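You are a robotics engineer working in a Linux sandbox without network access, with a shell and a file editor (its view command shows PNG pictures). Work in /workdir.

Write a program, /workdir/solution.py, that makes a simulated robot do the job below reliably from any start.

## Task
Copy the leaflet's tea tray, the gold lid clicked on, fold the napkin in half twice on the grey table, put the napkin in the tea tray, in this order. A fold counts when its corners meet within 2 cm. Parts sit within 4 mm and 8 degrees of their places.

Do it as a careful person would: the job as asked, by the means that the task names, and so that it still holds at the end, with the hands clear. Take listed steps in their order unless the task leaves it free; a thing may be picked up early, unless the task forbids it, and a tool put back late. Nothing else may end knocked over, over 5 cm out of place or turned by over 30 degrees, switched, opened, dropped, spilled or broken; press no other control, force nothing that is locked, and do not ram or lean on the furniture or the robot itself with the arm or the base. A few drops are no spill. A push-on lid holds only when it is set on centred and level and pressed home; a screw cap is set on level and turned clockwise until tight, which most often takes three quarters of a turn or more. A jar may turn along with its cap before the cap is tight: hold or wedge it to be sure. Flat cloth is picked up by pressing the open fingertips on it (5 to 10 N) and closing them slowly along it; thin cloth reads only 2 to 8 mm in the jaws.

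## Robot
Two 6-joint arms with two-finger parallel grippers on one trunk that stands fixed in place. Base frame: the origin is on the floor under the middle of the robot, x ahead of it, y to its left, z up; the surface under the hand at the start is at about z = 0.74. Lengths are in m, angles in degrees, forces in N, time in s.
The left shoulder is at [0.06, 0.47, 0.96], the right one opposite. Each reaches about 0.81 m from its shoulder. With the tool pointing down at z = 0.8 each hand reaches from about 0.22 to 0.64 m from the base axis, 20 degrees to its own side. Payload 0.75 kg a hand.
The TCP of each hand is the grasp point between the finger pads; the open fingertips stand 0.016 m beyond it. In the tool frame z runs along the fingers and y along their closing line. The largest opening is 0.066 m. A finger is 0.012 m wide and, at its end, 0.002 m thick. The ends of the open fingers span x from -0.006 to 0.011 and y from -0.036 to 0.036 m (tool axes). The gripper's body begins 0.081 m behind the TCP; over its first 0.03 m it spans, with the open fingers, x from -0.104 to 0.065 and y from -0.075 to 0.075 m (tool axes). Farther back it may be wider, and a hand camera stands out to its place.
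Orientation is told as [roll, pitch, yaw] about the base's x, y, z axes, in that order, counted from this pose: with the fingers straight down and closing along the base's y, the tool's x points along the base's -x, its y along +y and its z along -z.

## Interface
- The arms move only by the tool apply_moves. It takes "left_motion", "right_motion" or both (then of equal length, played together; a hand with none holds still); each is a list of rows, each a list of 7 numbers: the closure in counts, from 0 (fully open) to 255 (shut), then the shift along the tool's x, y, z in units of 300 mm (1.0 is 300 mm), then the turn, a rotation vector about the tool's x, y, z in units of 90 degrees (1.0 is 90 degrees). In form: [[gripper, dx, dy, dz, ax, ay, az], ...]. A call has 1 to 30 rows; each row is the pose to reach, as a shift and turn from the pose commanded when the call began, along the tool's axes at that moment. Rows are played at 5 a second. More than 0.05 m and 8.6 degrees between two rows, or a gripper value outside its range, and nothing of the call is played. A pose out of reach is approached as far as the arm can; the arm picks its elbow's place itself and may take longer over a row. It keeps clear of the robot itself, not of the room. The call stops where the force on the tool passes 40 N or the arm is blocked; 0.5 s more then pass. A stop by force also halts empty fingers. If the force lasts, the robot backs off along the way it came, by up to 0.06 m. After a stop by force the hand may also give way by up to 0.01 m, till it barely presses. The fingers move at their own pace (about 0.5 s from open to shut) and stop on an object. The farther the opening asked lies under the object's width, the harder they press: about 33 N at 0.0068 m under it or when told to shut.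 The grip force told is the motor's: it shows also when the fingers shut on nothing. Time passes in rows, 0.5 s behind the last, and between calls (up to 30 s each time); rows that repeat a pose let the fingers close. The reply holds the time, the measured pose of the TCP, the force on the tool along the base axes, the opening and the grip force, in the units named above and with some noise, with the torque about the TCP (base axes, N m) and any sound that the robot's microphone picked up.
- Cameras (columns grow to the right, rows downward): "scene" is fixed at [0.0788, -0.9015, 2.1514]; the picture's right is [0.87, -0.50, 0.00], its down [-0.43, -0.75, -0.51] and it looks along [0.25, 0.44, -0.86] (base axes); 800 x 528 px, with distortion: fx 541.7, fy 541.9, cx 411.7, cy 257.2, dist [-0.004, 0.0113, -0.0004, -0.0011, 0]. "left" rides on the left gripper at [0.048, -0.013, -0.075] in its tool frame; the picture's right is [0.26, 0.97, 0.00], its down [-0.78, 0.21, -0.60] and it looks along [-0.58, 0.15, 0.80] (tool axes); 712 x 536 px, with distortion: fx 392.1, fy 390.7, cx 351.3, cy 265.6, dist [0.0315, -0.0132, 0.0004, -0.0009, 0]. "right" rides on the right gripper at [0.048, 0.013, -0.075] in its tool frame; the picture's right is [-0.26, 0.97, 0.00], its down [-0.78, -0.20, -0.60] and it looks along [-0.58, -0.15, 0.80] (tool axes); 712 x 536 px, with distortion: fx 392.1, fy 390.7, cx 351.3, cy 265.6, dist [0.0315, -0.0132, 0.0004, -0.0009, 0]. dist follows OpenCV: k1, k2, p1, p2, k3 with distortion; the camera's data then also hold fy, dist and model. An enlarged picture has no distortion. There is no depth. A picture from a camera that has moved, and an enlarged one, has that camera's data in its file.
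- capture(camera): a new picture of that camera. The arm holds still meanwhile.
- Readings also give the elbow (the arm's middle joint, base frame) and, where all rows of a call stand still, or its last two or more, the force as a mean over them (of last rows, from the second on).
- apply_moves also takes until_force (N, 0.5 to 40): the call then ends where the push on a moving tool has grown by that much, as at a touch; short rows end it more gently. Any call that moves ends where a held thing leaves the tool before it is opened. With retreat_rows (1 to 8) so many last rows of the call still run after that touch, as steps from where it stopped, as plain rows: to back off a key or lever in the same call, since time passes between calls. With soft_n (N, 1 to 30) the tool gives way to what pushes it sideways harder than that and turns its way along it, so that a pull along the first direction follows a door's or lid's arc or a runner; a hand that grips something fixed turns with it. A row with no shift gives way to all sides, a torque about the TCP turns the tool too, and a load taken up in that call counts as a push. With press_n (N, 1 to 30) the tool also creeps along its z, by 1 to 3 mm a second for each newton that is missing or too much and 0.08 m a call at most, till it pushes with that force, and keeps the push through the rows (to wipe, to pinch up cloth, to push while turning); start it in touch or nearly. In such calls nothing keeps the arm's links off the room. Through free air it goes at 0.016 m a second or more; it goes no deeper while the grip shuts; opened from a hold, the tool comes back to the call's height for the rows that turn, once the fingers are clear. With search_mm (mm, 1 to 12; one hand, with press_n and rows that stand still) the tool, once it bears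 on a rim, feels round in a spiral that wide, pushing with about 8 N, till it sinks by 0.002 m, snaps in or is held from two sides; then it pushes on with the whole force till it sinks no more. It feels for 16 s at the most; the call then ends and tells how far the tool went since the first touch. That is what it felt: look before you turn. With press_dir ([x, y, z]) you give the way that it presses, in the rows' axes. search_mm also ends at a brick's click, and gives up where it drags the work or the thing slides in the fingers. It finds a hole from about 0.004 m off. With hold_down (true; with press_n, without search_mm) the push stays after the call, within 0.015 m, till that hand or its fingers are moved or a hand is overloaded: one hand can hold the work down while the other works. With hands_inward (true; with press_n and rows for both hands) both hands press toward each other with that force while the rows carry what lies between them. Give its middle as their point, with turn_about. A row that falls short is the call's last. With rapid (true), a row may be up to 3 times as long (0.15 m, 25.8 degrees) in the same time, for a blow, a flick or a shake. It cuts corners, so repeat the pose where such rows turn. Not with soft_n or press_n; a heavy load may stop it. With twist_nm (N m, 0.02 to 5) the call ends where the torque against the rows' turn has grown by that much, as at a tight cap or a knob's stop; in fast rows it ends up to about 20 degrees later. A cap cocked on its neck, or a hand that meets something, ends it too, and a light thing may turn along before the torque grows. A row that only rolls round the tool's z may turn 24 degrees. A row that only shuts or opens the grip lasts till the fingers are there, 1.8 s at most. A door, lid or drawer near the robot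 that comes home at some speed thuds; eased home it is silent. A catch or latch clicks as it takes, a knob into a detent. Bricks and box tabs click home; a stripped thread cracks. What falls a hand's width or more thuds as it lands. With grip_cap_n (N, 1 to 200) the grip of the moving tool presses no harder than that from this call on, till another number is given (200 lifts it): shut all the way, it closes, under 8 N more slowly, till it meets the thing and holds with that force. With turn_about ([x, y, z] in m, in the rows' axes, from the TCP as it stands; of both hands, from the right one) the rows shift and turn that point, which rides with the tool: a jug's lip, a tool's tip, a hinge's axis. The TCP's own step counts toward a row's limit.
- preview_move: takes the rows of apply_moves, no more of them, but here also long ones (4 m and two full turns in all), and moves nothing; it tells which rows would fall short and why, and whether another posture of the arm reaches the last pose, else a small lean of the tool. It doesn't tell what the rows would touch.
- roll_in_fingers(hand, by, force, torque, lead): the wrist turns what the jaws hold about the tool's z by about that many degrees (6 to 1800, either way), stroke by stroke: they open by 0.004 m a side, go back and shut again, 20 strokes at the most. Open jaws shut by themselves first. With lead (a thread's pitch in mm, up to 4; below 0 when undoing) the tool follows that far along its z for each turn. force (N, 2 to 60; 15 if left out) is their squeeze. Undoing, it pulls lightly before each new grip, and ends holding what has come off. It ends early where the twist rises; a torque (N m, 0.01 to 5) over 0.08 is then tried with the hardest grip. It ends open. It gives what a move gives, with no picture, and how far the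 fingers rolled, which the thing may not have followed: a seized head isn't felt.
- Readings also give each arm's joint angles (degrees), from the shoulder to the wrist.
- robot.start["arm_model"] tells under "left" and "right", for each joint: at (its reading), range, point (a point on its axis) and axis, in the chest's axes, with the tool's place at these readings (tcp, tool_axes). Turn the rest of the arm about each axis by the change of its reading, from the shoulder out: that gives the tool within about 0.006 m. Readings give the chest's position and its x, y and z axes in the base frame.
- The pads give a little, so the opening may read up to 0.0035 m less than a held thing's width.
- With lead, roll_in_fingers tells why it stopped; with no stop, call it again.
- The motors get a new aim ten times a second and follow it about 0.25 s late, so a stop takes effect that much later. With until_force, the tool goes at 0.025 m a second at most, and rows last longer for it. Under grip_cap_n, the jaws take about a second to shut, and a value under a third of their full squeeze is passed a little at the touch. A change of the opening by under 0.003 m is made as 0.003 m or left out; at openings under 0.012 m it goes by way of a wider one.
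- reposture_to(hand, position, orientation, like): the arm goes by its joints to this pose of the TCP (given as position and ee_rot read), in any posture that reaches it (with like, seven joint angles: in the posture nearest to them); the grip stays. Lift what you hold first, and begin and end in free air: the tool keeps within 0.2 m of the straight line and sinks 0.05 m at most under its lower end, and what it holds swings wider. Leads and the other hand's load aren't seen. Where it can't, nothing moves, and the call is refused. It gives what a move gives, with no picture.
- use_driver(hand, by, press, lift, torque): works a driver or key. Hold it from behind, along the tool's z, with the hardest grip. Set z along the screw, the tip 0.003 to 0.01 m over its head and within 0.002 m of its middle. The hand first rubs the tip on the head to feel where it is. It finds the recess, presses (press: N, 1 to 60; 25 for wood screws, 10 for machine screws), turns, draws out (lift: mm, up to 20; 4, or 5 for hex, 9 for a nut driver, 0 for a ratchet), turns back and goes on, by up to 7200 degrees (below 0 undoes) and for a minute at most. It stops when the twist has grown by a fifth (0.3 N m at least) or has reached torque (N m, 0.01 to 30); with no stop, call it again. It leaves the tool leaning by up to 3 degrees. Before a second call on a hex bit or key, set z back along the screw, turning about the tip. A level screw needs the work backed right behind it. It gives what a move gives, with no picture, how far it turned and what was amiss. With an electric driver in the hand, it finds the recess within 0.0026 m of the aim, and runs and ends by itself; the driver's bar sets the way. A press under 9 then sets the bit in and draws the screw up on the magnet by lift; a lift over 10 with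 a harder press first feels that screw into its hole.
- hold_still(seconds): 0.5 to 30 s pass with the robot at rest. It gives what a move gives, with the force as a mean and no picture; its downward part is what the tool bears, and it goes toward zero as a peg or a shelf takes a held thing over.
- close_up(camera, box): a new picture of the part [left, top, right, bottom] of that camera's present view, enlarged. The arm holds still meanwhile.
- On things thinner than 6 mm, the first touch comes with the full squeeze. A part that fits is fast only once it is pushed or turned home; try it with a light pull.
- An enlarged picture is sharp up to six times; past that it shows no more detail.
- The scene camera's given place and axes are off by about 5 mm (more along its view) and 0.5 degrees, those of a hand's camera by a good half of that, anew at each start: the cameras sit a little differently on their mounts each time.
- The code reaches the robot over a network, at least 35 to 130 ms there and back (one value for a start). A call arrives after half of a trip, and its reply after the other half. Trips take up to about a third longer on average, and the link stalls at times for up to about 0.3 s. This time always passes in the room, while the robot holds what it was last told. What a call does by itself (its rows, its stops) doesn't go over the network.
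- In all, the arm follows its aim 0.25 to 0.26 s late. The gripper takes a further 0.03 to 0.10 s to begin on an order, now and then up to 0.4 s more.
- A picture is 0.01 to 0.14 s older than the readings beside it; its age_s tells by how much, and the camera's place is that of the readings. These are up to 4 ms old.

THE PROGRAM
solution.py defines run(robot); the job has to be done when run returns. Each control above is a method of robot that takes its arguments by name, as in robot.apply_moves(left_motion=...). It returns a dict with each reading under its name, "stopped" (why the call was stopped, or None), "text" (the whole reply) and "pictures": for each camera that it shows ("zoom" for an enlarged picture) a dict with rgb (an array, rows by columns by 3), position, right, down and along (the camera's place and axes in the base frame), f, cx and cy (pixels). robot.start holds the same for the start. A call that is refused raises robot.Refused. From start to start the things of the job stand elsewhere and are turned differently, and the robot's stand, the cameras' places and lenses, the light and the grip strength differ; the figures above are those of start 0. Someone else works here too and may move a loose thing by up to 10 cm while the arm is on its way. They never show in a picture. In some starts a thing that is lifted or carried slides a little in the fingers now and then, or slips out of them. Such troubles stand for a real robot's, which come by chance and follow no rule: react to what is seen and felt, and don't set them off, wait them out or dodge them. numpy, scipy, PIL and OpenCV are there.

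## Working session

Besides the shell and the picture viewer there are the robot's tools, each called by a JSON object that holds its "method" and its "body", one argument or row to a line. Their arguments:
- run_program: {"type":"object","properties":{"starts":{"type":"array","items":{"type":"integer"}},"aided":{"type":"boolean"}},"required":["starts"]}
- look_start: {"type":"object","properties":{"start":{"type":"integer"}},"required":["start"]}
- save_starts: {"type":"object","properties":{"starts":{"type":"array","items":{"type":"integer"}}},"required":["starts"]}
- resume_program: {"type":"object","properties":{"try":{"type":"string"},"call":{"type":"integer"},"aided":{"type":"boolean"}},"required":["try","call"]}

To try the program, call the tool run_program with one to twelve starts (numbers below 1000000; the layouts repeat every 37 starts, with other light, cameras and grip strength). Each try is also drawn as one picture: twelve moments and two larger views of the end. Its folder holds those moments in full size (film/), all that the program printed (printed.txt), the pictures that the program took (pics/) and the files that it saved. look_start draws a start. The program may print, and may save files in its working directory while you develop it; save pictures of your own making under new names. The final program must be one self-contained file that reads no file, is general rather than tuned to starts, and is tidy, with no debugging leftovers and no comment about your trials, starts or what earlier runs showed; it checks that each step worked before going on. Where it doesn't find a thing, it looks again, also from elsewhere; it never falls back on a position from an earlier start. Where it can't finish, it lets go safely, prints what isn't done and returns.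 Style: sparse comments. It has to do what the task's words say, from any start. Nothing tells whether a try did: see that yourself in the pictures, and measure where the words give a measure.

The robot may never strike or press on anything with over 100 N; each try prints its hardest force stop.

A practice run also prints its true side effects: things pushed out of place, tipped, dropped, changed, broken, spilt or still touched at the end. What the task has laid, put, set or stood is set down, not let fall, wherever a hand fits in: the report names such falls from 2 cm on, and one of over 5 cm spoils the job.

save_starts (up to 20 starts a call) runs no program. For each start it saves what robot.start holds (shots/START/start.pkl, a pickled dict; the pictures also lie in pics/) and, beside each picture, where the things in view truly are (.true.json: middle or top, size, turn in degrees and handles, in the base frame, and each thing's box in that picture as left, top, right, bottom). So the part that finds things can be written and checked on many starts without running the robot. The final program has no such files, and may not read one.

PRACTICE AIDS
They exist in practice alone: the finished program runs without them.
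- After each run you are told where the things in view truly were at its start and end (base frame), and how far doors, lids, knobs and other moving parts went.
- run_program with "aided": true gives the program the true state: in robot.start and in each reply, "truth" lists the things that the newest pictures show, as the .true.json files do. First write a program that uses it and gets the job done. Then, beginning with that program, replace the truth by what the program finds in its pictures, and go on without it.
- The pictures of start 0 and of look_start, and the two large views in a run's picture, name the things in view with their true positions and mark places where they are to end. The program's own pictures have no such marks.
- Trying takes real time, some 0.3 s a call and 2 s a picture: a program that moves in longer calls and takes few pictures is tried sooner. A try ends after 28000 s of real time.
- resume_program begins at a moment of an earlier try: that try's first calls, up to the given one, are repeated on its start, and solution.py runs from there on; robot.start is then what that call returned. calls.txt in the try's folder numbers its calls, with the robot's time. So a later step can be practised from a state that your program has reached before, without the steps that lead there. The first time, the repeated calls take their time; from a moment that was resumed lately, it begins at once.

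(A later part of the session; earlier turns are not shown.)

View /workdir/dev/n052.jpg

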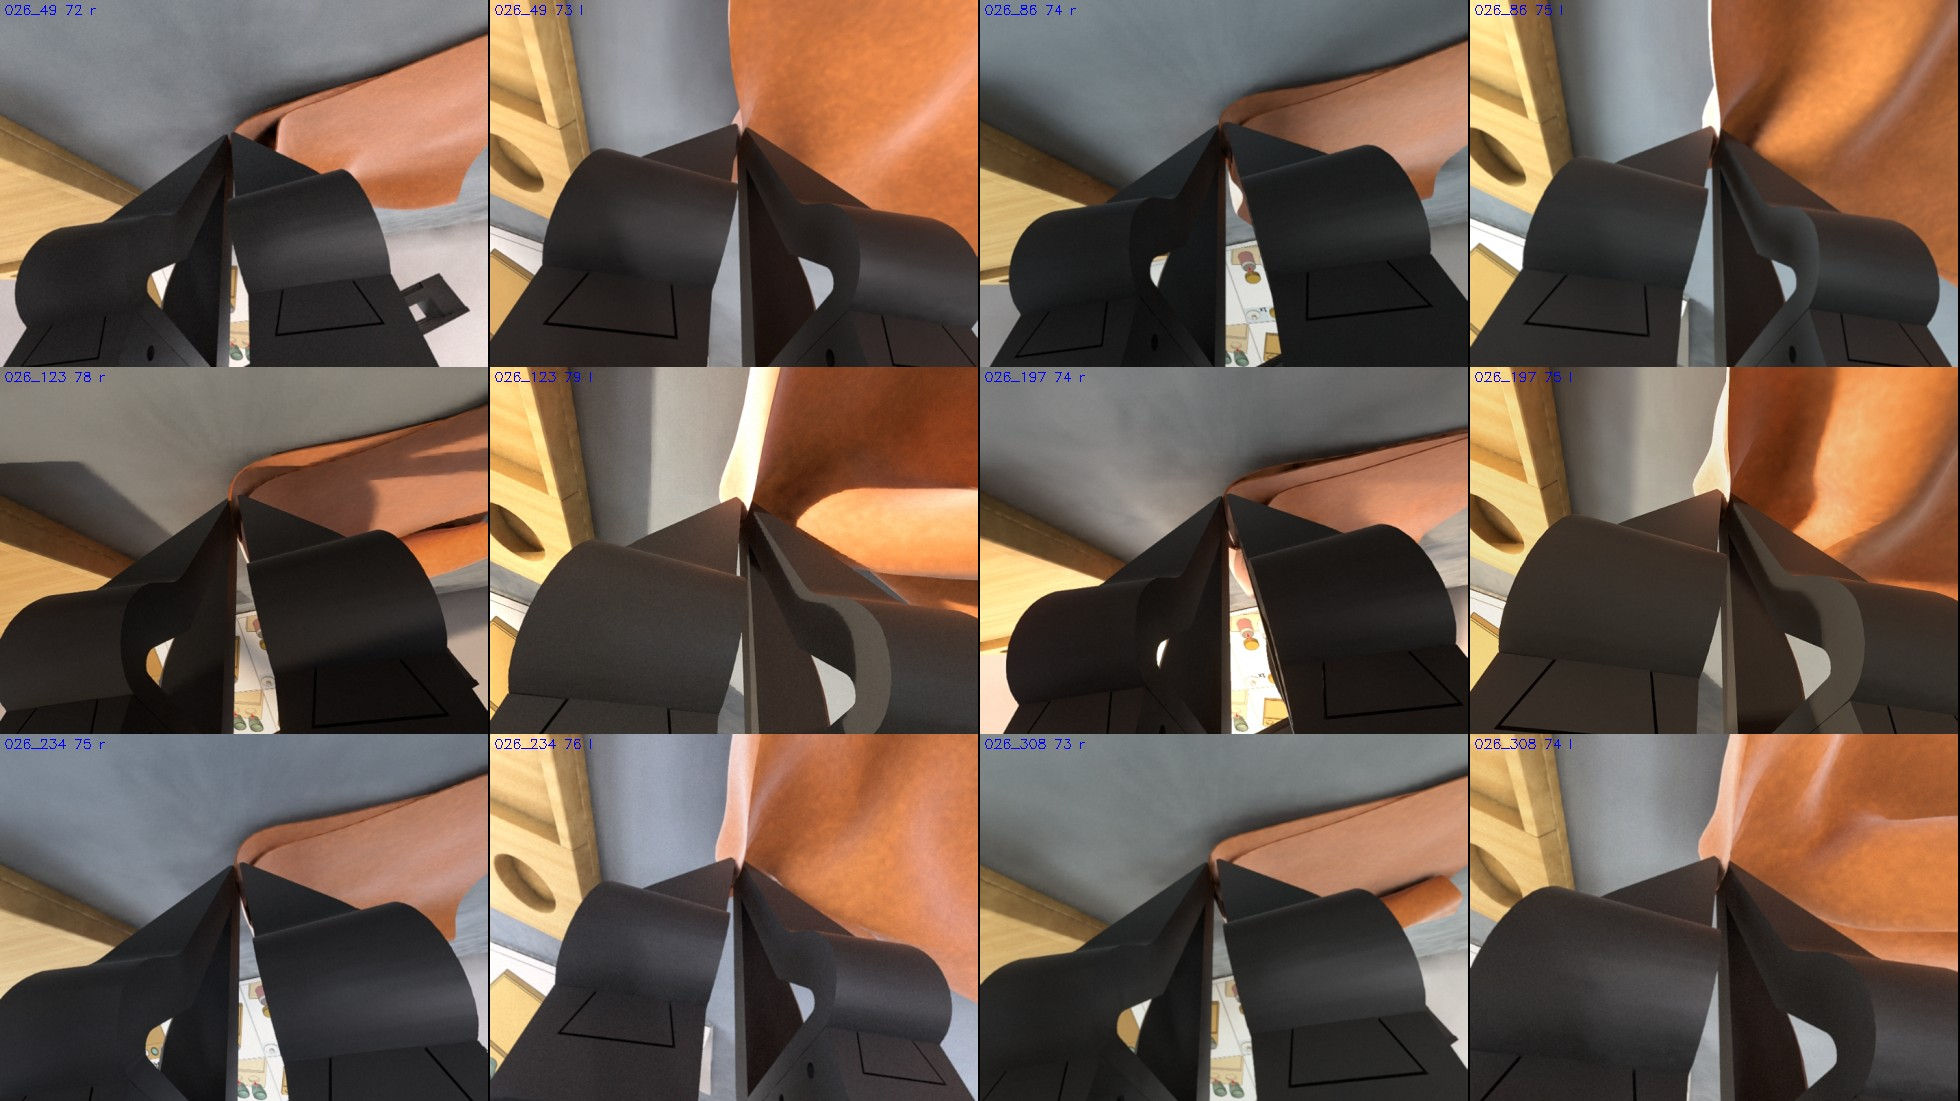

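View /workdir/dev/n053.jpg

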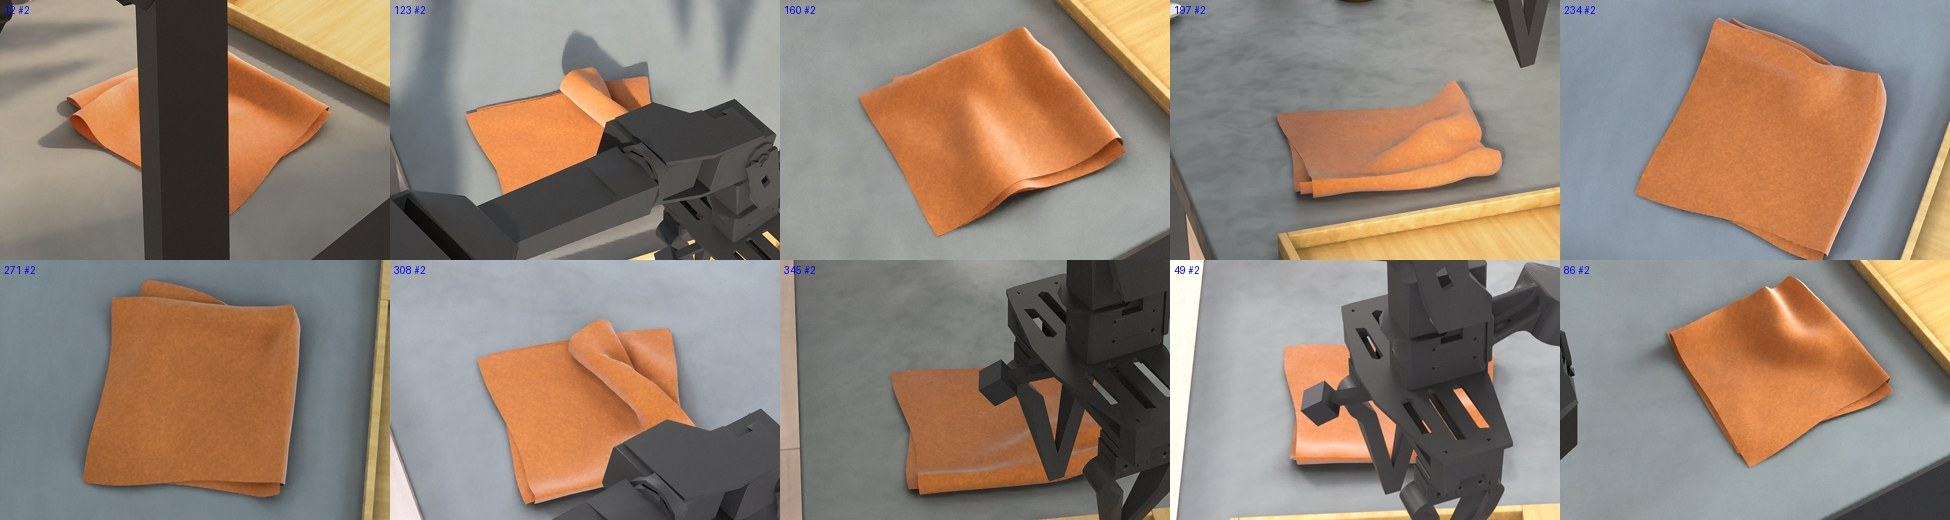

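```bash
cd /workdir; cat dev/t_a2.py; for s in 12 49 86 123 160 197 234 271 308 345; do echo "== $s"; grep -E "VARIANT|GAPS" runs/033_start$s/log.txt | grep -vE " 3 " | cut -c1-150; done
```

```text
SC={12: (-0.3769, 1.0848), 49: (0.3934, -0.9767), 86: (-0.6427, 0.8131), 123: (0.0127, -1.225), 160: (-0.4568, 0.7088), 197: (0.0865, -1.0333), 234: (0.0844, -0.0973), 271: (0.0328, 0.0136), 308: (0.1175, -0.895), 345: (0.2874, -0.9891)}
V={}
LINK=.01715
class N2(Napkin):
    def pinch_midline(self, corners, offset):
        along, poses = unit(corners[1] + corners[2] - corners[0] - corners[3]), {}
        for arm in self.arms:
            self.bench.park(arm)
        for arm in self.arms:
            point = self.side_corners(arm, corners, along).mean(0) - 0.015 * arm.outward * turned(along, 90) + offset * along
            poses[arm] = point, self.side_axes(arm, point, along, 14)
        self.approach(poses, 0.053, 0.03)
        forces = dict.fromkeys(self.arms, 7)
        self.touch_down(poses, forces)
        self.work_jaws(forces, 0)
        for arm, (_, axes) in poses.items():
            self.floor[arm] = arm.tips()[2] - 0.001 - 0.005 * abs(axes[2, 0])
        LOG('PINCH 1', [(arm.read('opening'), round(float(self.floor[arm]), 4)) for arm in self.arms])
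        self.half = norm(self.left.tips() - self.right.tips()) / 2
        self.lift(self.arms, 0.02)
        return poses

    def hoist(self, height):
        glide([{arm: arm.tilted(at(arm.tips(), TABLE_Z + height), arm.pose()[1], X) for arm in self.arms}], 0.012)

    def lay(self, crease, y, way_x, hang, leans, tilt, last=0.014):
        k = hang / 0.15
        def pose(ahead, height, tilt=0.0):
            return {arm: arm.tilted(np.array([crease + way_x * ahead, y + arm.outward * self.half, self.floor[arm] + height]),
                                    about_y(np.radians(way_x * tilt)) @ hand_axes(-90 * arm.outward, leans[arm]), -X) for arm in self.arms}
        way = np.array([(-0.215, 0.165), (-0.13, 0.151), (-0.09, 0.122), (-0.045, 0.072), (0, last / k)]) * k
        glide([pose(way[0, 0], way[0, 1] + 0.02), pose(*way[0])], 0.012)
        self.hang()
        run = np.r_[0, np.cumsum(norm(np.diff(way, axis=0)))]
        marks = np.r_[np.linspace(0, run[-1] - 0.012, 1 + int(np.ceil((run[-1] - 0.012) / 0.04)))[1:], run[-1] - 0.003, run[-1]]
        stops = [pose(np.interp(s, run, way[:, 0]), np.interp(s, run, way[:, 1]), tilt * max(1.5 * s / run[-1] - .5, 0)) for s in marks]
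        send({arm: arm.aims_for([arm.drawn_in(tips - axes @ PINCH, axes) for tips, axes in (stop[arm] for stop in stops)]) for arm in self.arms}, rapid=True)
        return pose

    def hang(self): pass

    def pinch_strip(self, corners, outline, lean, inset):
        along = unit(corners[1] + corners[2] - corners[0] - corners[3]); across = turned(along, 90)
        def middle(side):
            c = corners[2:].mean(0) if side > 0 else corners[:2].mean(0)
            rel = outline.rim - c
            edge = np.median((rel @ across)[(abs(rel @ along) < 0.03) & (abs(rel @ across) < 0.04)])
            band = (rel @ along)[abs(rel @ across - edge + side * 0.025) < 0.008]
            return c + edge * across + along * (band.max() + band.min()) / 2
        edges = {self.left: middle(1) + V['delta'] * along, self.right: middle(-1)}
        LOG('  middles', [(e * 1000).round().tolist() for e in edges.values()], MID())
        leans = {self.left: lean, self.right: 22}
        insets = {self.left: inset + 0.0051 * np.cos(np.radians(lean)), self.right: 0.016}
        forces = {self.left: 7, self.right: 9}
        poses = {arm: (edge - insets[arm] * arm.outward * across, self.side_axes(arm, edge, along, leans[arm])) for arm, edge in edges.items()}
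        self.approach(poses, 0.053, 0.028)
        arm = self.left
        shift = edge_beyond(arm.look(), edges[arm], across, self.floor[arm], 0.02) or 0.0
        LOG('  edge', round(shift * 1000, 1))
        poses[arm] = poses[arm][0] + shift * across, poses[arm][1]
        for again in (True, True, False):
            self.touch_down(poses, forces)
            point, axes = poses[arm]
            seen = edge_beyond(arm.look(), arm.tips()[:2], across, self.floor[arm], 0.016)
            LOG('  pressed seen', seen and round((seen - insets[arm] + inset) * 1000, 1))
            if not again or seen is None or abs(seen - insets[arm]) < 0.0015:
                break
            poses = {arm: (point + 0.7 * (seen - insets[arm]) * across, axes)}
            self.lift([arm], 0.012)
        self.right.look(); GAPS('2 pressed')
        self.work_jaws(forces, 0)
        self.left.look(); self.right.look(); GAPS('2 pinched'); LOG('PINCH 2', [arm.read('opening') for arm in self.arms])
        self.half = norm(self.left.tips() - self.right.tips()) / 2
        self.lift(self.arms, 0.02); self.lift(self.arms, 0.05)
        self.left.look(); GAPS('2 lifted'); LOG('  open', [arm.read('opening') for arm in self.arms])
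        return leans

def main(robot):
    global GAPS,MID
    def MID(): return None if own(robot) is None else (own(robot)[[2,3],:2].mean(0)*1000).round().tolist()
    def GAPS(tag): gaps(robot,tag)
    p=robot.start['pictures'].get('scene',{'position':[0,0]})['position'][:2]; k=min(range(10),key=lambda i:norm(np.subtract(p,list(SC.values())[i])))
    door=k in(8,9)
    V.update(door=door,x=[.020,.025][k%2],lean=22 if door else [26,38][k//2%2],inset=.010 if door else .003,delta=.004 if door else -.004,last=['toward','away'][k//4%2 if not door else k%2]); LOG('VARIANT',V)
    b=prepare(robot); N=N2(b); R,L=b.right,b.left
    c=N.survey([(.45,.1),(.45,-.1)]).corners(); LOG('corners',(c*1000).round().tolist())
    N.pinch_midline(c,0 if door else -LINK); hang=.15 if door else .167; N.hoist(hang+.037)
    pose=N.lay(.48 if door else .497,.078,1,hang,{L:14,R:14},8); L.look(); GAPS('1 laid')
    if door:
        send({arm:[arm.aim] for arm in N.arms},[0.018]); glide([pose(.024,.018,8),pose(.028,.04)],.008)
    else:
        glide([pose(.008,.003)],.004); F={L:5,R:5}; press(F); L.look(); GAPS('1 pressed')
        N.work_jaws(F,V['x']+.002,X,.004); L.look(); GAPS('1 opened'); LOG('  open',[a.read('opening') for a in N.arms])
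    N.withdraw(); mid=np.array([.41,.078]); zoom_at(robot,at(mid,.75),.16); GAPS('FOLD 1'); nap(robot,'  ')
    c=np.array([.425,.01])
    N.spin(mid,Y,c,-95,.10,.001); zoom_at(robot,at(c,.75),.16); gaps(robot,'SPUN')
    o=N.see_strip(c); k=o.corners(); LOG('corners',(k*1000).round().tolist()); nap(robot,'  ')
    leans=N.pinch_strip(k,o,V['lean'],V['inset']); leans[L]=min(leans[L],30)
    def hang(): L.look(); GAPS('2 hang')
    N.hang=hang
    tries=[(-1,10),(1,10),(-1,30)] if V['last']=='toward' else [(-1,30),(-1,10),(1,10)]
    for way,tilt in tries:
        N.hoist(.185)
        pose=N.lay(.34 if way<0 else .48,.03,way,.15,leans,tilt,.018); mid=np.array([.415,.03])
        L.look(); zoom_at(robot,at(mid,.75),.11); GAPS('2 laid %d %d'%(way,tilt)); LOG('  open',[(a.read('opening'),a.read('wrist_force')) for a in N.arms])
    send({arm:[arm.aim] for arm in N.arms},[0.018]); glide([pose(.024,.022,tilt),pose(.03,.05,tilt/2)],.008)
    N.withdraw(); zoom_at(robot,at(mid,.75),.11); gaps(robot,'FOLD 2'); nap(robot,'  ')
    N.look_at(L,mid+box_corners((-.1,-.1),(.1,.1)),-60,Outline(b.tray))
== 12
[0 0] VARIANT {'door': False, 'x': 0.02, 'lean': 26, 'inset': 0.003, 'delta': -0.004, 'last': 'toward'}
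[47 94] 1 laid GAPS [[-33, -7, 0], [-32, -9, -1], [-6, -342, 1], [-5, -344, 0]] open 0.55 top 0.769
[50 97] 1 pressed GAPS [[-35, -7, -1], [-32, -8, -1], [-11, -343, 0], [-8, -344, 0]] open 0.56 top 0.757
[52 99] 1 opened GAPS [[-30, -7, 0], [-31, -7, -1], [-3, -338, 1], [-4, -338, 0]] open 0.55 top 0.753
[56 107] FOLD 1 GAPS [[-31, -7, 0], [-31, -7, -1], [-5, -339, 1], [-5, -339, 0]] open 0.57 top 0.756
[66 132] SPUN GAPS [[-12, 32, 0], [-12, 30, -1], [-338, -34, 1], [-338, -36, 0]] open 0.58 top 0.756
[92 171] 2 pressed GAPS [[-13, 31, 0], [-11, 30, -1], [-340, -33, 1], [-338, -34, 0]] open 0.58 top 0.754
[95 179] 2 pinched GAPS [[-17, 36, 0], [-10, 31, -1], [-310, -36, 1], [-303, -41, 0]] open 0.5 top 0.771
[98 183] 2 lifted GAPS [[-12, 34, 0], [-12, 31, -1], [-272, -31, 1], [-272, -34, 0]] open 0.47 top 0.81
[101 191] 2 hang GAPS [[-13, 44, 3], [-4, 34, -10], [-28, 7, 14], [-19, -3, 1]] open 0.1 top 0.922
[104 193] 2 laid -1 10 GAPS [[-10, 48, 0], [38, 18, 0], [-66, 20, 0], [-18, -10, 0]] open 0.28 top 0.784
[107 200] 2 hang GAPS [[-25, 51, 10], [-4, 26, -12], [-28, 16, 22], [-7, -9, 0]] open 0.09 top 0.921
[110 203] 2 laid 1 10 GAPS [[5, 49, 0], [-8, 24, -1], [11, 20, 2], [-2, -5, 1]] open 0.26 top 0.787
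[113 210] 2 hang GAPS [[-24, 58, 6], [-5, 23, -13], [-25, 34, 20], [-6, -1, 1]] open 0.08 top 0.92
[116 213] 2 laid -1 30 GAPS [[-22, 64, 0], [31, 19, 1], [-57, 44, -1], [-4, -1, 0]] open 0.27 top 0.78
[125 233] FOLD 2 GAPS [[-22, 64, -1], [31, 19, 1], [-57, 44, -2], [-4, -1, 0]] open 0.29 top 0.78
== 49
[0 0] VARIANT {'door': False, 'x': 0.025, 'lean': 26, 'inset': 0.003, 'delta': -0.004, 'last': 'toward'}
[47 96] 1 laid GAPS [[-31, -8, 0], [-33, -9, -1], [-8, -342, 1], [-10, -343, 0]] open 0.55 top 0.769
[50 99] 1 pressed GAPS [[-31, -9, 0], [-32, -8, -1], [-10, -344, 1], [-11, -343, 0]] open 0.57 top 0.758
[52 102] 1 opened GAPS [[-29, -8, 0], [-29, -8, -1], [-6, -342, 1], [-6, -342, 0]] open 0.58 top 0.75
[56 110] FOLD 1 GAPS [[-29, -8, 0], [-29, -9, -1], [-8, -342, 1], [-8, -343, 0]] open 0.59 top 0.755
[66 135] SPUN GAPS [[-12, 30, 0], [-12, 28, -1], [-342, -33, 1], [-342, -35, 0]] open 0.59 top 0.755
[91 175] 2 pressed GAPS [[-13, 29, 0], [-11, 28, -1], [-338, -35, 1], [-336, -36, 0]] open 0.58 top 0.753
[94 180] 2 pinched GAPS [[-16, 34, 0], [-7, 31, -1], [-310, -41, 1], [-301, -44, 0]] open 0.51 top 0.771
[97 184] 2 lifted GAPS [[-14, 33, -1], [-8, 31, -1], [-279, -31, 0], [-273, -33, 0]] open 0.48 top 0.808
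[100 191] 2 hang GAPS [[-7, 41, 5], [-4, 48, 3], [-27, -14, 0], [-24, -7, -2]] open 0.09 top 0.918
[103 194] 2 laid -1 10 GAPS [[-9, 42, -1], [11, 47, 1], [-19, -14, -2], [1, -9, 0]] open 0.28 top 0.774
[106 201] 2 hang GAPS [[1, 43, 10], [10, 52, 5], [-31, -13, 2], [-22, -4, -3]] open 0.09 top 0.919
[109 204] 2 laid 1 10 GAPS [[4, 43, 0], [9, 53, -1], [-10, -9, 2], [-5, 1, 1]] open 0.26 top 0.773
[112 211] 2 hang GAPS [[-2, 41, 4], [4, 48, 3], [-19, -10, 0], [-13, -3, -1]] open 0.09 top 0.914
[115 214] 2 laid -1 30 GAPS [[-9, 39, -1], [7, 49, 0], [-14, -15, -1], [2, -5, 0]] open 0.28 top 0.774
[126 253] FOLD 2 GAPS [[-8, 38, -1], [7, 49, 0], [-14, -16, -1], [1, -5, 0]] open 0.29 top 0.775
== 86
[0 0] VARIANT {'door': False, 'x': 0.02, 'lean': 38, 'inset': 0.003, 'delta': -0.004, 'last': 'toward'}
[47 95] 1 laid GAPS [[-33, -7, 0], [-31, -8, -1], [0, -343, 1], [2, -344, 0]] open 0.55 top 0.77
[50 98] 1 pressed GAPS [[-33, -7, 0], [-30, -8, -1], [-4, -343, 1], [-1, -344, 0]] open 0.55 top 0.758
[52 101] 1 opened GAPS [[-32, -6, 0], [-30, -8, -1], [-9, -341, 1], [-7, -343, 0]] open 0.55 top 0.754
[56 108] FOLD 1 GAPS [[-32, -6, 0], [-30, -8, -1], [-11, -341, 1], [-9, -343, 0]] open 0.57 top 0.755
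[66 134] SPUN GAPS [[-14, 33, -1], [-12, 28, -1], [-338, -42, 0], [-336, -47, 0]] open 0.57 top 0.755
[98 181] 2 pressed GAPS [[-14, 33, 0], [-12, 28, -1], [-338, -42, 1], [-336, -47, 0]] open 0.57 top 0.754
[101 189] 2 pinched GAPS [[-20, 38, 0], [-16, 30, -1], [-314, -48, 1], [-310, -56, 0]] open 0.51 top 0.768
[104 193] 2 lifted GAPS [[-22, 36, 0], [-15, 31, -1], [-276, -48, 1], [-269, -53, 0]] open 0.47 top 0.808
[107 201] 2 hang GAPS [[-7, 48, 8], [8, 32, -9], [-39, 16, 15], [-24, 0, -2]] open 0.1 top 0.92
[110 204] 2 laid -1 10 GAPS [[-13, 52, 1], [85, 35, 1], [-99, 16, -1], [-1, -1, -1]] open 0.27 top 0.778
[113 211] 2 hang GAPS [[-3, 54, 9], [39, 33, -13], [-45, 21, 20], [-3, 0, -2]] open 0.11 top 0.917
[116 214] 2 laid 1 10 GAPS [[12, 55, 0], [-9, 34, -1], [11, 27, 2], [-10, 6, 1]] open 0.26 top 0.781
[119 221] 2 hang GAPS [[-4, 66, 7], [5, 31, -14], [-30, 34, 20], [-21, -1, -1]] open 0.1 top 0.922
[122 224] 2 laid -1 30 GAPS [[-20, 69, 0], [94, 34, 1], [-114, 32, -1], [0, -3, 0]] open 0.27 top 0.799
[133 265] FOLD 2 GAPS [[-22, 68, 1], [94, 35, 1], [-116, 31, -1], [0, -2, -1]] open 0.3 top 0.779
== 123
[0 0] VARIANT {'door': False, 'x': 0.025, 'lean': 38, 'inset': 0.003, 'delta': -0.004, 'last': 'toward'}
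[46 97] 1 laid GAPS [[-27, -3, 0], [-32, -4, -1], [-15, -342, 1], [-20, -343, 0]] open 0.54 top 0.769
[49 100] 1 pressed GAPS [[-17, -3, 0], [-32, -3, -1], [-18, -341, 1], [-33, -341, 0]] open 0.55 top 0.757
[51 102] 1 opened GAPS [[-14, -3, 0], [-30, -2, -1], [-26, -340, 1], [-42, -339, 0]] open 0.53 top 0.758
[55 110] FOLD 1 GAPS [[-15, -3, 0], [-31, -2, -1], [-26, -340, 1], [-42, -339, 0]] open 0.57 top 0.759
[65 135] SPUN GAPS [[-5, 22, 0], [-5, 30, -1], [-342, -3, 1], [-342, 5, 0]] open 0.57 top 0.755
[89 172] 2 pressed GAPS [[-6, 23, 0], [-6, 29, -1], [-341, -1, 1], [-341, 5, 0]] open 0.56 top 0.755
[92 187] 2 pinched GAPS [[-9, 27, 0], [-6, 34, -1], [-307, -4, 1], [-304, 3, 0]] open 0.49 top 0.773
[95 191] 2 lifted GAPS [[-8, 27, 0], [-6, 33, -1], [-278, -7, 1], [-276, -1, 0]] open 0.46 top 0.805
[98 198] 2 hang GAPS [[-9, 42, 4], [10, 50, 4], [-28, -10, 0], [-9, -2, 0]] open 0.11 top 0.92
[101 200] 2 laid -1 10 GAPS [[-11, 44, 1], [14, 46, 1], [-26, -10, -1], [-1, -8, -1]] open 0.28 top 0.786
[104 207] 2 hang GAPS [[-10, 39, 6], [16, 55, 5], [-27, -18, 0], [-1, -2, -1]] open 0.09 top 0.917
[107 210] 2 laid 1 10 GAPS [[2, 37, 0], [11, 57, 0], [-12, -12, 1], [-3, 8, 1]] open 0.28 top 0.771
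[110 216] 2 hang GAPS [[-3, 41, 4], [9, 59, 4], [-25, -17, 0], [-13, 1, 0]] open 0.08 top 0.921
[113 219] 2 laid -1 30 GAPS [[-12, 41, 0], [10, 60, 1], [-24, -21, -1], [-2, -2, 0]] open 0.27 top 0.786
[124 258] FOLD 2 GAPS [[-12, 40, 0], [9, 60, 1], [-23, -22, -1], [-2, -2, 0]] open 0.29 top 0.774
== 160
[0 0] VARIANT {'door': False, 'x': 0.02, 'lean': 26, 'inset': 0.003, 'delta': -0.004, 'last': 'away'}
[46 96] 1 laid GAPS [[-29, -5, 0], [-31, -7, -1], [-14, -342, 1], [-16, -344, 0]] open 0.55 top 0.769
[49 100] 1 pressed GAPS [[-11, -7, 0], [-31, -6, -1], [-15, -342, 1], [-35, -341, 0]] open 0.55 top 0.756
[51 102] 1 opened GAPS [[-9, -7, 0], [-29, -5, -1], [-20, -340, 1], [-40, -338, 0]] open 0.54 top 0.757
[55 110] FOLD 1 GAPS [[-9, -7, 0], [-28, -4, -1], [-22, -341, 1], [-41, -338, 0]] open 0.56 top 0.767
[65 135] SPUN GAPS [[-7, 15, 0], [-7, 29, -1], [-340, -13, 1], [-340, 1, 0]] open 0.57 top 0.761
[84 167] 2 pressed GAPS [[-7, 15, 0], [-7, 29, -1], [-340, -13, 1], [-340, 1, 0]] open 0.56 top 0.76
[87 175] 2 pinched GAPS [[-11, 22, 0], [-6, 33, -1], [-310, -15, 1], [-305, -4, 0]] open 0.49 top 0.775
[90 179] 2 lifted GAPS [[-10, 21, 0], [-6, 33, -1], [-279, -16, 1], [-275, -4, 0]] open 0.47 top 0.806
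[93 186] 2 hang GAPS [[-14, 19, 2], [-4, 45, 4], [-29, -12, -3], [-19, 14, -1]] open 0.09 top 0.921
[96 188] 2 laid -1 30 GAPS [[-7, 19, 0], [3, 50, 0], [-8, -20, -1], [2, 11, -1]] open 0.27 top 0.769
[99 193] 2 hang GAPS [[-5, 18, 1], [28, 52, 0], [-31, -22, 0], [2, 12, -1]] open 0.13 top 0.899
== 197
[0 0] VARIANT {'door': False, 'x': 0.025, 'lean': 26, 'inset': 0.003, 'delta': -0.004, 'last': 'away'}
[47 93] 1 laid GAPS [[-33, -8, 0], [-32, -9, -1], [-4, -342, 1], [-3, -343, 0]] open 0.56 top 0.769
[50 96] 1 pressed GAPS [[-34, -8, 0], [-32, -9, -1], [-12, -343, 1], [-10, -344, 0]] open 0.56 top 0.757
[52 98] 1 opened GAPS [[-31, -8, 0], [-30, -9, -1], [-7, -337, 1], [-6, -338, 0]] open 0.56 top 0.753
[56 106] FOLD 1 GAPS [[-31, -8, 0], [-30, -8, -1], [-7, -338, 1], [-6, -338, 0]] open 0.58 top 0.755
[66 131] SPUN GAPS [[-15, 33, 0], [-13, 29, -1], [-337, -35, 1], [-335, -39, 0]] open 0.58 top 0.756
[91 168] 2 pressed GAPS [[-14, 33, 0], [-14, 31, -1], [-334, -38, 1], [-334, -40, 0]] open 0.56 top 0.756
[94 176] 2 pinched GAPS [[-10, 35, 0], [-14, 32, -1], [-300, -36, 1], [-304, -39, 0]] open 0.52 top 0.773
[97 180] 2 lifted GAPS [[-4, 35, -1], [-18, 33, -1], [-257, -26, 0], [-271, -28, 0]] open 0.47 top 0.809
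[100 187] 2 hang GAPS [[2, 51, 1], [22, 61, -5], [-52, -4, 6], [-32, 6, 0]] open 0.11 top 0.924
[103 190] 2 laid -1 30 GAPS [[-5, 53, 0], [27, 74, 1], [-32, -21, -2], [0, 0, -1]] open 0.29 top 0.769
[106 194] 2 hang GAPS [[-5, 53, 1], [62, 67, 0], [-67, -14, 0], [0, 0, -1]] open 0.15 top 0.898
== 234
[0 0] VARIANT {'door': False, 'x': 0.02, 'lean': 38, 'inset': 0.003, 'delta': -0.004, 'last': 'away'}
[45 89] 1 laid GAPS [[-30, -6, 0], [-32, -7, -1], [-4, -343, 1], [-6, -344, 0]] open 0.54 top 0.77
[48 93] 1 pressed GAPS [[-30, -6, 0], [-32, -7, -1], [-8, -343, 1], [-10, -344, 0]] open 0.55 top 0.758
[50 95] 1 opened GAPS [[-25, -7, 0], [-28, -5, -1], [-7, -342, 1], [-10, -340, 0]] open 0.56 top 0.753
[54 102] FOLD 1 GAPS [[-26, -7, 0], [-28, -4, -1], [-9, -343, 1], [-11, -340, 0]] open 0.57 top 0.752
[64 127] SPUN GAPS [[-10, 27, 0], [-9, 27, -1], [-341, -26, 1], [-340, -26, 0]] open 0.57 top 0.755
[87 163] 2 pressed GAPS [[-10, 27, 0], [-8, 27, -1], [-339, -23, 1], [-337, -23, 0]] open 0.56 top 0.756
[92 177] 2 pinched GAPS [[-18, 31, 0], [-13, 27, -1], [-311, -45, 1], [-306, -49, 0]] open 0.5 top 0.771
[97 183] 2 lifted GAPS [[-16, 30, 0], [-14, 27, -1], [-281, -46, 1], [-279, -49, 0]] open 0.47 top 0.807
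[100 190] 2 hang GAPS [[-3, 41, 7], [-12, 55, 6], [-31, -13, 1], [-40, 1, 0]] open 0.11 top 0.924
[103 193] 2 laid -1 30 GAPS [[-6, 41, -1], [10, 53, 0], [-15, -12, -2], [1, 0, -1]] open 0.25 top 0.801
[106 202] 2 hang GAPS [[-16, 40, 0], [20, 59, 0], [-44, -13, 0], [-8, 6, 0]] open 0.09 top 0.915
[109 205] 2 laid -1 10 GAPS [[-9, 43, -1], [3, 54, 0], [-13, -8, -2], [-1, 3, -1]] open 0.27 top 0.772
[112 210] 2 hang GAPS [[23, 22, -1], [52, 31, 1], [-29, -9, -3], [0, 0, -1]] open 0.11 top 0.917
[115 213] 2 laid 1 10 GAPS [[12, 24, -1], [41, 22, -15], [-35, 4, 14], [-6, 2, 0]] open 0.23 top 0.773
[124 228] FOLD 2 GAPS [[12, 24, -1], [42, 22, -14], [-36, 4, 13], [-6, 2, 0]] open 0.23 top 0.774
== 271
[0 0] VARIANT {'door': False, 'x': 0.025, 'lean': 38, 'inset': 0.003, 'delta': -0.004, 'last': 'away'}
[47 93] 1 laid GAPS [[-31, -6, 0], [-33, -7, -1], [1, -342, 1], [-1, -343, 0]] open 0.55 top 0.77
[50 96] 1 pressed GAPS [[-32, -7, 0], [-32, -7, -1], [-7, -343, 1], [-7, -343, 0]] open 0.56 top 0.758
[52 99] 1 opened GAPS [[-30, -7, 0], [-30, -7, -1], [-6, -337, 1], [-6, -337, 0]] open 0.56 top 0.754
[56 106] FOLD 1 GAPS [[-30, -7, 0], [-30, -6, -1], [-7, -339, 1], [-7, -338, 0]] open 0.58 top 0.754
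[66 132] SPUN GAPS [[-13, 33, 0], [-11, 30, -1], [-341, -28, 1], [-339, -31, 0]] open 0.57 top 0.755
[84 163] 2 pressed GAPS [[-13, 33, 0], [-10, 30, -1], [-339, -28, 1], [-336, -31, 0]] open 0.57 top 0.752
[87 172] 2 pinched GAPS [[-19, 36, 0], [-14, 33, -1], [-312, -34, 1], [-307, -37, 0]] open 0.51 top 0.772
[90 176] 2 lifted GAPS [[-16, 34, 0], [-17, 33, -1], [-271, -40, 1], [-272, -41, 0]] open 0.47 top 0.806
[93 184] 2 hang GAPS [[-11, 55, 9], [4, 39, -10], [-40, 11, 16], [-25, -5, -3]] open 0.1 top 0.918
[96 187] 2 laid -1 30 GAPS [[-17, 58, 0], [79, 28, 0], [-100, 20, 0], [-4, -10, 0]] open 0.26 top 0.8
[99 196] 2 hang GAPS [[-5, 59, 0], [14, 46, -11], [-35, 20, 11], [-16, 7, 0]] open 0.11 top 0.908
[102 198] 2 laid -1 10 GAPS [[-18, 64, 0], [41, 27, 0], [-72, 28, 0], [-13, -9, 0]] open 0.3 top 0.774
[105 205] 2 hang GAPS [[-14, 63, 5], [19, 53, -9], [-34, 5, 12], [-1, -5, -2]] open 0.09 top 0.913
[108 208] 2 laid 1 10 GAPS [[2, 60, 1], [-6, 48, -11], [-3, 11, 13], [-11, -1, 1]] open 0.29 top 0.772
[117 223] FOLD 2 GAPS [[1, 60, 1], [-8, 47, -9], [0, 10, 12], [-9, -3, 2]] open 0.3 top 0.773
== 308
[0 0] VARIANT {'door': True, 'x': 0.02, 'lean': 22, 'inset': 0.01, 'delta': 0.004, 'last': 'toward'}
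[45 87] 1 laid GAPS [[9, -9, 0], [7, -9, 0], [-9, -343, 0], [-11, -343, 0]] open 0.49 top 0.77
[51 97] FOLD 1 GAPS [[9, -9, 0], [7, -9, 0], [-9, -343, 0], [-11, -343, 0]] open 0.53 top 0.757
[61 123] SPUN GAPS [[-9, -8, 0], [-8, -8, 0], [-342, -24, 0], [-341, -24, 0]] open 0.53 top 0.756
[79 155] 2 pressed GAPS [[-9, -8, 0], [-8, -8, 0], [-340, -23, 0], [-339, -23, 0]] open 0.53 top 0.757
[82 164] 2 pinched GAPS [[-15, -4, 0], [-8, -5, 0], [-299, -18, 0], [-292, -19, 0]] open 0.44 top 0.764
[85 168] 2 lifted GAPS [[-15, -2, 0], [-9, -3, -1], [-270, -7, 1], [-264, -8, 0]] open 0.43 top 0.808
[88 176] 2 hang GAPS [[-3, 0, 15], [9, 8, -5], [-57, 4, 8], [-45, 12, -12]] open 0.12 top 0.926
[91 178] 2 laid -1 10 GAPS [[-22, -6, 0], [35, 1, -1], [-104, -12, 0], [-47, -5, -1]] open 0.23 top 0.778
[94 186] 2 hang GAPS [[-4, -5, 17], [19, 11, -3], [-36, -17, -10], [-13, -1, -30]] open 0.11 top 0.922
[97 188] 2 laid 1 10 GAPS [[-4, -23, 0], [1, 14, -1], [-76, -14, 1], [-71, 23, 0]] open 0.27 top 0.78
[100 195] 2 hang GAPS [[-6, -6, 15], [-1, 12, -3], [-38, -11, -9], [-33, 7, -27]] open 0.1 top 0.925
[103 198] 2 laid -1 30 GAPS [[-21, -3, 0], [27, 11, 1], [-21, -12, -2], [27, 2, -1]] open 0.25 top 0.786
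[110 214] FOLD 2 GAPS [[-21, -3, 0], [27, 10, 1], [-22, -11, -2], [26, 2, -1]] open 0.27 top 0.782
== 345
[0 0] VARIANT {'door': True, 'x': 0.025, 'lean': 22, 'inset': 0.01, 'delta': 0.004, 'last': 'away'}
[53 117] 1 laid GAPS [[2, -9, -1], [8, -9, 0], [-9, -343, -1], [-3, -343, 0]] open 0.51 top 0.768
[59 127] FOLD 1 GAPS [[2, -9, -1], [8, -10, 0], [-9, -343, -1], [-3, -344, 0]] open 0.53 top 0.755
[69 153] SPUN GAPS [[-8, -3, -1], [-9, -9, 0], [-340, -29, -1], [-341, -35, 0]] open 0.52 top 0.757
[94 191] 2 pressed GAPS [[-9, -3, -1], [-8, -9, 0], [-341, -27, -1], [-340, -33, 0]] open 0.52 top 0.758
[97 202] 2 pinched GAPS [[-17, 3, 0], [-6, -5, 0], [-297, -25, 0], [-286, -33, 0]] open 0.43 top 0.788
[100 206] 2 lifted GAPS [[-18, 2, 0], [-6, -5, 0], [-264, -29, 0], [-252, -36, 0]] open 0.42 top 0.81
[103 213] 2 hang GAPS [[-16, -2, 16], [-11, -15, -16], [-19, -15, 2], [-14, -28, -30]] open 0.09 top 0.924
[106 216] 2 laid -1 30 GAPS [[-17, 5, 0], [64, -15, 4], [-85, -15, -1], [-4, -35, 3]] open 0.26 top 0.775
[109 225] 2 hang GAPS [[-17, 1, 13], [32, -16, -20], [-38, -17, 4], [11, -34, -29]] open 0.09 top 0.925
[112 228] 2 laid -1 10 GAPS [[-16, 2, 0], [91, -5, 0], [-75, -29, 0], [32, -36, 0]] open 0.26 top 0.777
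[115 235] 2 hang GAPS [[-17, 0, 13], [30, -13, -24], [-33, -19, 10], [14, -32, -27]] open 0.09 top 0.924
[118 237] 2 laid 1 10 GAPS [[2, 0, 1], [-20, -7, -9], [-23, -17, 9], [-45, -24, -1]] open 0.27 top 0.777
[125 252] FOLD 2 GAPS [[2, 0, 1], [-19, -6, -7], [-24, -18, 7], [-45, -24, -1]] open 0.3 top 0.769
```

```bash
cd /workdir; sed -n "$(grep -n '^def main' runs/027_start12/solution.py | tail -1 | cut -d: -f1),\$p" runs/027_start12/solution.py | head -30 | cut -c1-260; for s in 12 49 86 123 160 197 234 271 308 345; do echo "== $s"; grep -E "VARIANT|2 hang GAPS|FOLD 2" runs/027_start$s/log.txt | cut -c1-150; done
```

```text
def main(robot):
    b=prepare(robot); R,L=b.right,b.left; arms=[R,L]; S={R:1,L:-1}
    rng=np.random.default_rng(int(abs(robot.start['pictures'].get('scene',{'position':[.1]})['position'][0])*1e4)+8)
    lean=33; ninset=.0075; centre=0; sweep2=.02; op=.053; speed=.04
    inset=rng.choice([.008,.016,.026]); lp=rng.choice([-4,6]); h1=rng.choice([.008,.018,.03])
    depth=rng.choice([.04,.045]); roll=rng.choice([1.5,2.5])
    LOG('VARIANT in',inset,'lp',lp,'h1',h1,'depth',depth,'roll',roll)
    near,far,u,v,hd=fold1(robot,b,speed,centre=centre)
    P={R:near+u*ninset,L:far-u*inset}; AX={R:hand_axes(hd,lean),L:hand_axes(hd,lp)}; LOG('P',[(P[a]*1000).round() for a in arms])
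    for a in (L,R): b.travel(a,(at(P[a],.80)-AX[a]@PINCH,AX[a])); a.resync()
    T=mpinch(robot,P,AX,op,{R:7,L:9},CLOTH_Z+.008,lift=h1+.002)
    R.look(); gaps(robot,'2 ruck')
    for w in (.012,.03,.06): R.set_opening(w)
    R.look(); gaps(robot,'2 open')
    T[R]=T[R]+.017*u; h2=.006+.4*h1
    go([R],[{R:(at(T[R]-.017*u,R.floor+h1+.025),AX[R])},{R:(at(T[R],R.floor+h1+.025),AX[R])},{R:(at(T[R],R.floor+h2),AX[R])}],.008)
    R.look()
    rows=[[float(255*(1-w/.066))]+[0]*6 for w in np.linspace(.06,0,8)]; R.grip=255.; R.note(robot.apply_moves(right_motion=rows))
    R.look(); say(R,'REGRIP'); gaps(robot,'2 regrip')
    half=norm(T[L]-T[R])/2; mid=(T[L]+T[R])/2
    go(arms,[{a:(at(T[a],.785),AX[a]) for a in arms}],.012)
    go(arms,[{a:tilted(a,at(T[a]+.02*Y,.74+HANG+.035),AX[a],Y) for a in arms}],.012)
    for i in range(3):
        ll=rng.choice([2,13]); drift=rng.choice([0,-.03]); dz=rng.choice([0,-.008,.008]); LOG('LAY',i,'lean',ll,'drift',drift,'dz',dz)
        lay(robot,arms,{a:np.array([mid[0]-S[a]*half+drift/3+(a is L)*.02*np.radians(ll-lp),-.04]) for a in arms},{R:hand_axes(0,lean+2),L:hand_axes(0,ll)},Y,.22,[(0,.166),(.085,.152),(.125,.125),(.17,.07)],speed,0,'2',sweep=sweep2,drift=drift*X,dz={L:dz},rele
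    go(arms,[{a:(tips(a)+[0,-S[a]*.05,.03],a.pose()[1]) for a in arms}],.02)
    b.park(R); b.park(L); mid=np.array([mid[0],.025]); zoom_at(robot,at(mid,.75),.11); gaps(robot,'FOLD 2'); nap(robot,'  ')
    transfer(robot,b,mid,depth,roll)
def transfer(robot,b,mid,depth,tilt,lift=.04):
    R=b.right
== 12
[15 27] VARIANT in 0.016 lp 6 h1 0.018 depth 0.04 roll 1.5
[77 142] 2 hang GAPS [[12, -14, -5], [1, 6, -6], [17, -30, -2], [6, -10, -3]] open 0.09 top 0.924
[82 150] 2 hang GAPS [[20, -30, -10], [-1, 1, -6], [24, -35, -5], [3, -4, -1]] open 0.09 top 0.931
[87 160] 2 hang GAPS [[18, -15, -8], [-15, -1, -14], [28, -18, 6], [-5, -4, 0]] open 0.1 top 0.932
[97 179] FOLD 2 GAPS [[16, 0, -2], [-19, 28, 0], [38, -29, -3], [3, -1, -1]] open 0.18 top 0.784
== 49
[15 28] VARIANT in 0.026 lp 6 h1 0.03 depth 0.04 roll 2.5
[76 148] 2 hang GAPS [[200, -24, -24], [185, -117, -30], [11, -6, 6], [-4, -99, 0]] open 0.14 top 0.93
[81 154] 2 hang GAPS [[219, 19, -27], [198, -88, -36], [5, -10, 9], [-16, -117, 0]] open 0.14 top 0.936
[86 164] 2 hang GAPS [[262, -33, -30], [209, -100, -52], [19, -21, 22], [-34, -88, 0]] open 0.14 top 0.935
[96 184] FOLD 2 GAPS [[290, 50, 15], [190, 17, 0], [32, -32, 0], [-68, -65, -15]] open 0.36 top 0.785
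== 86
[15 26] VARIANT in 0.016 lp -4 h1 0.018 depth 0.045 roll 1.5
[76 147] 2 hang GAPS [[16, -3, -8], [8, 0, -11], [12, -10, 1], [4, -7, -2]] open 0.09 top 0.931
[81 153] 2 hang GAPS [[17, -4, -10], [7, -1, -13], [14, -17, 0], [4, -14, -3]] open 0.09 top 0.936
[86 163] 2 hang GAPS [[15, -4, -11], [1, 9, -13], [16, -14, 0], [2, -1, -2]] open 0.11 top 0.935
[96 180] FOLD 2 GAPS [[12, -11, 0], [11, 39, 0], [3, -53, -1], [2, -3, -1]] open 0.26 top 0.783
== 123
[17 33] VARIANT in 0.016 lp 6 h1 0.03 depth 0.04 roll 1.5
[84 159] 2 hang GAPS [[15, -4, -8], [2, 2, -6], [21, -15, -4], [8, -9, -2]] open 0.1 top 0.927
[89 168] 2 hang GAPS [[20, -11, -13], [-5, -1, -5], [29, -18, -13], [4, -8, -5]] open 0.1 top 0.924
[94 178] 2 hang GAPS [[17, -7, -8], [-8, 4, -5], [27, -21, -6], [2, -10, -3]] open 0.09 top 0.929
[102 192] FOLD 2 GAPS [[14, 2, 0], [-23, 15, 1], [42, -13, -1], [5, 0, 0]] open 0.27 top 0.778
== 160
[21 42] VARIANT in 0.026 lp -4 h1 0.018 depth 0.04 roll 2.5
[84 162] 2 hang GAPS [[10, -5, 6], [20, 20, -18], [29, -44, 8], [39, -19, -16]] open 0.11 top 0.929
[89 172] 2 hang GAPS [[12, -11, 6], [11, -10, -17], [37, -25, 6], [36, -24, -17]] open 0.09 top 0.916
[94 178] 2 hang GAPS [[18, -22, 3], [12, -9, -29], [40, -25, 2], [34, -12, -30]] open 0.09 top 0.926
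[104 193] FOLD 2 GAPS [[15, -3, 0], [8, 20, 0], [50, -25, 0], [43, -2, 0]] open 0.27 top 0.77
== 197
[15 26] VARIANT in 0.026 lp 6 h1 0.03 depth 0.04 roll 2.5
[73 142] 2 hang GAPS [[10, -6, -9], [2, 12, -14], [18, -22, 4], [10, -4, -1]] open 0.1 top 0.925
[78 148] 2 hang GAPS [[13, -33, -13], [0, 5, -14], [20, -38, 0], [7, 0, -1]] open 0.1 top 0.935
[83 155] 2 hang GAPS [[11, -20, -10], [-1, 5, -13], [18, -26, 2], [6, -1, -1]] open 0.1 top 0.931
[93 174] FOLD 2 GAPS [[7, 0, -1], [-3, 47, 1], [16, -52, -2], [6, -5, 0]] open 0.22 top 0.78
== 234
[15 26] VARIANT in 0.008 lp 6 h1 0.018 depth 0.045 roll 2.5
[82 141] 2 hang GAPS [[25, -3, -13], [10, 15, -13], [17, -19, -5], [2, -1, -5]] open 0.08 top 0.928
[87 150] 2 hang GAPS [[28, -3, -18], [8, 4, -17], [21, -9, -7], [1, -2, -6]] open 0.08 top 0.927
[92 156] 2 hang GAPS [[31, -7, -21], [7, 5, -20], [22, -15, -9], [-2, -3, -8]] open 0.08 top 0.937
[102 171] FOLD 2 GAPS [[31, 12, 1], [-35, 78, 0], [67, -62, 0], [1, 4, -1]] open 0.27 top 0.777
== 271
[15 27] VARIANT in 0.016 lp 6 h1 0.03 depth 0.04 roll 1.5
[77 148] 2 hang GAPS [[125, -3, -16], [171, -76, -19], [9, -6, 3], [55, -79, 0]] open 0.14 top 0.922
[82 154] 2 hang GAPS [[152, -9, -35], [180, -74, -35], [21, -8, 0], [49, -73, 0]] open 0.14 top 0.936
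[87 163] 2 hang GAPS [[185, 40, -39], [161, -74, -40], [12, 12, 1], [-12, -102, 0]] open 0.15 top 0.94
[97 182] FOLD 2 GAPS [[234, 123, 0], [186, 34, 0], [20, -5, 0], [-28, -94, 0]] open 0.35 top 0.786
== 308
[15 27] VARIANT in 0.008 lp -4 h1 0.018 depth 0.04 roll 2.5
[76 147] 2 hang GAPS [[181, -35, -13], [187, -106, -28], [2, -4, 15], [8, -75, 0]] open 0.14 top 0.925
[81 153] 2 hang GAPS [[192, 6, -24], [209, -68, -37], [9, -6, 13], [26, -80, 0]] open 0.14 top 0.932
[86 162] 2 hang GAPS [[228, 3, -20], [246, -52, -39], [-1, -17, 19], [17, -72, 0]] open 0.13 top 0.93
[96 178] FOLD 2 GAPS [[243, 39, 45], [259, 22, 0], [-3, -31, 0], [13, -48, -45]] open 0.37 top 0.789
== 345
[21 44] VARIANT in 0.008 lp -4 h1 0.018 depth 0.04 roll 2.5
[82 170] 2 hang GAPS [[22, -24, -11], [-1, 6, -3], [30, -48, -10], [7, -18, -2]] open 0.08 top 0.928
[87 179] 2 hang GAPS [[19, -16, -8], [-1, 4, -2], [21, -24, -6], [1, -4, 0]] open 0.06 top 0.927
[92 189] 2 hang GAPS [[20, -17, -8], [0, 1, -3], [15, -30, -4], [-5, -12, 1]] open 0.07 top 0.927
[102 208] FOLD 2 GAPS [[21, 5, 0], [3, 10, 0], [17, -10, 0], [-1, -5, 0]] open 0.17 top 0.776
```

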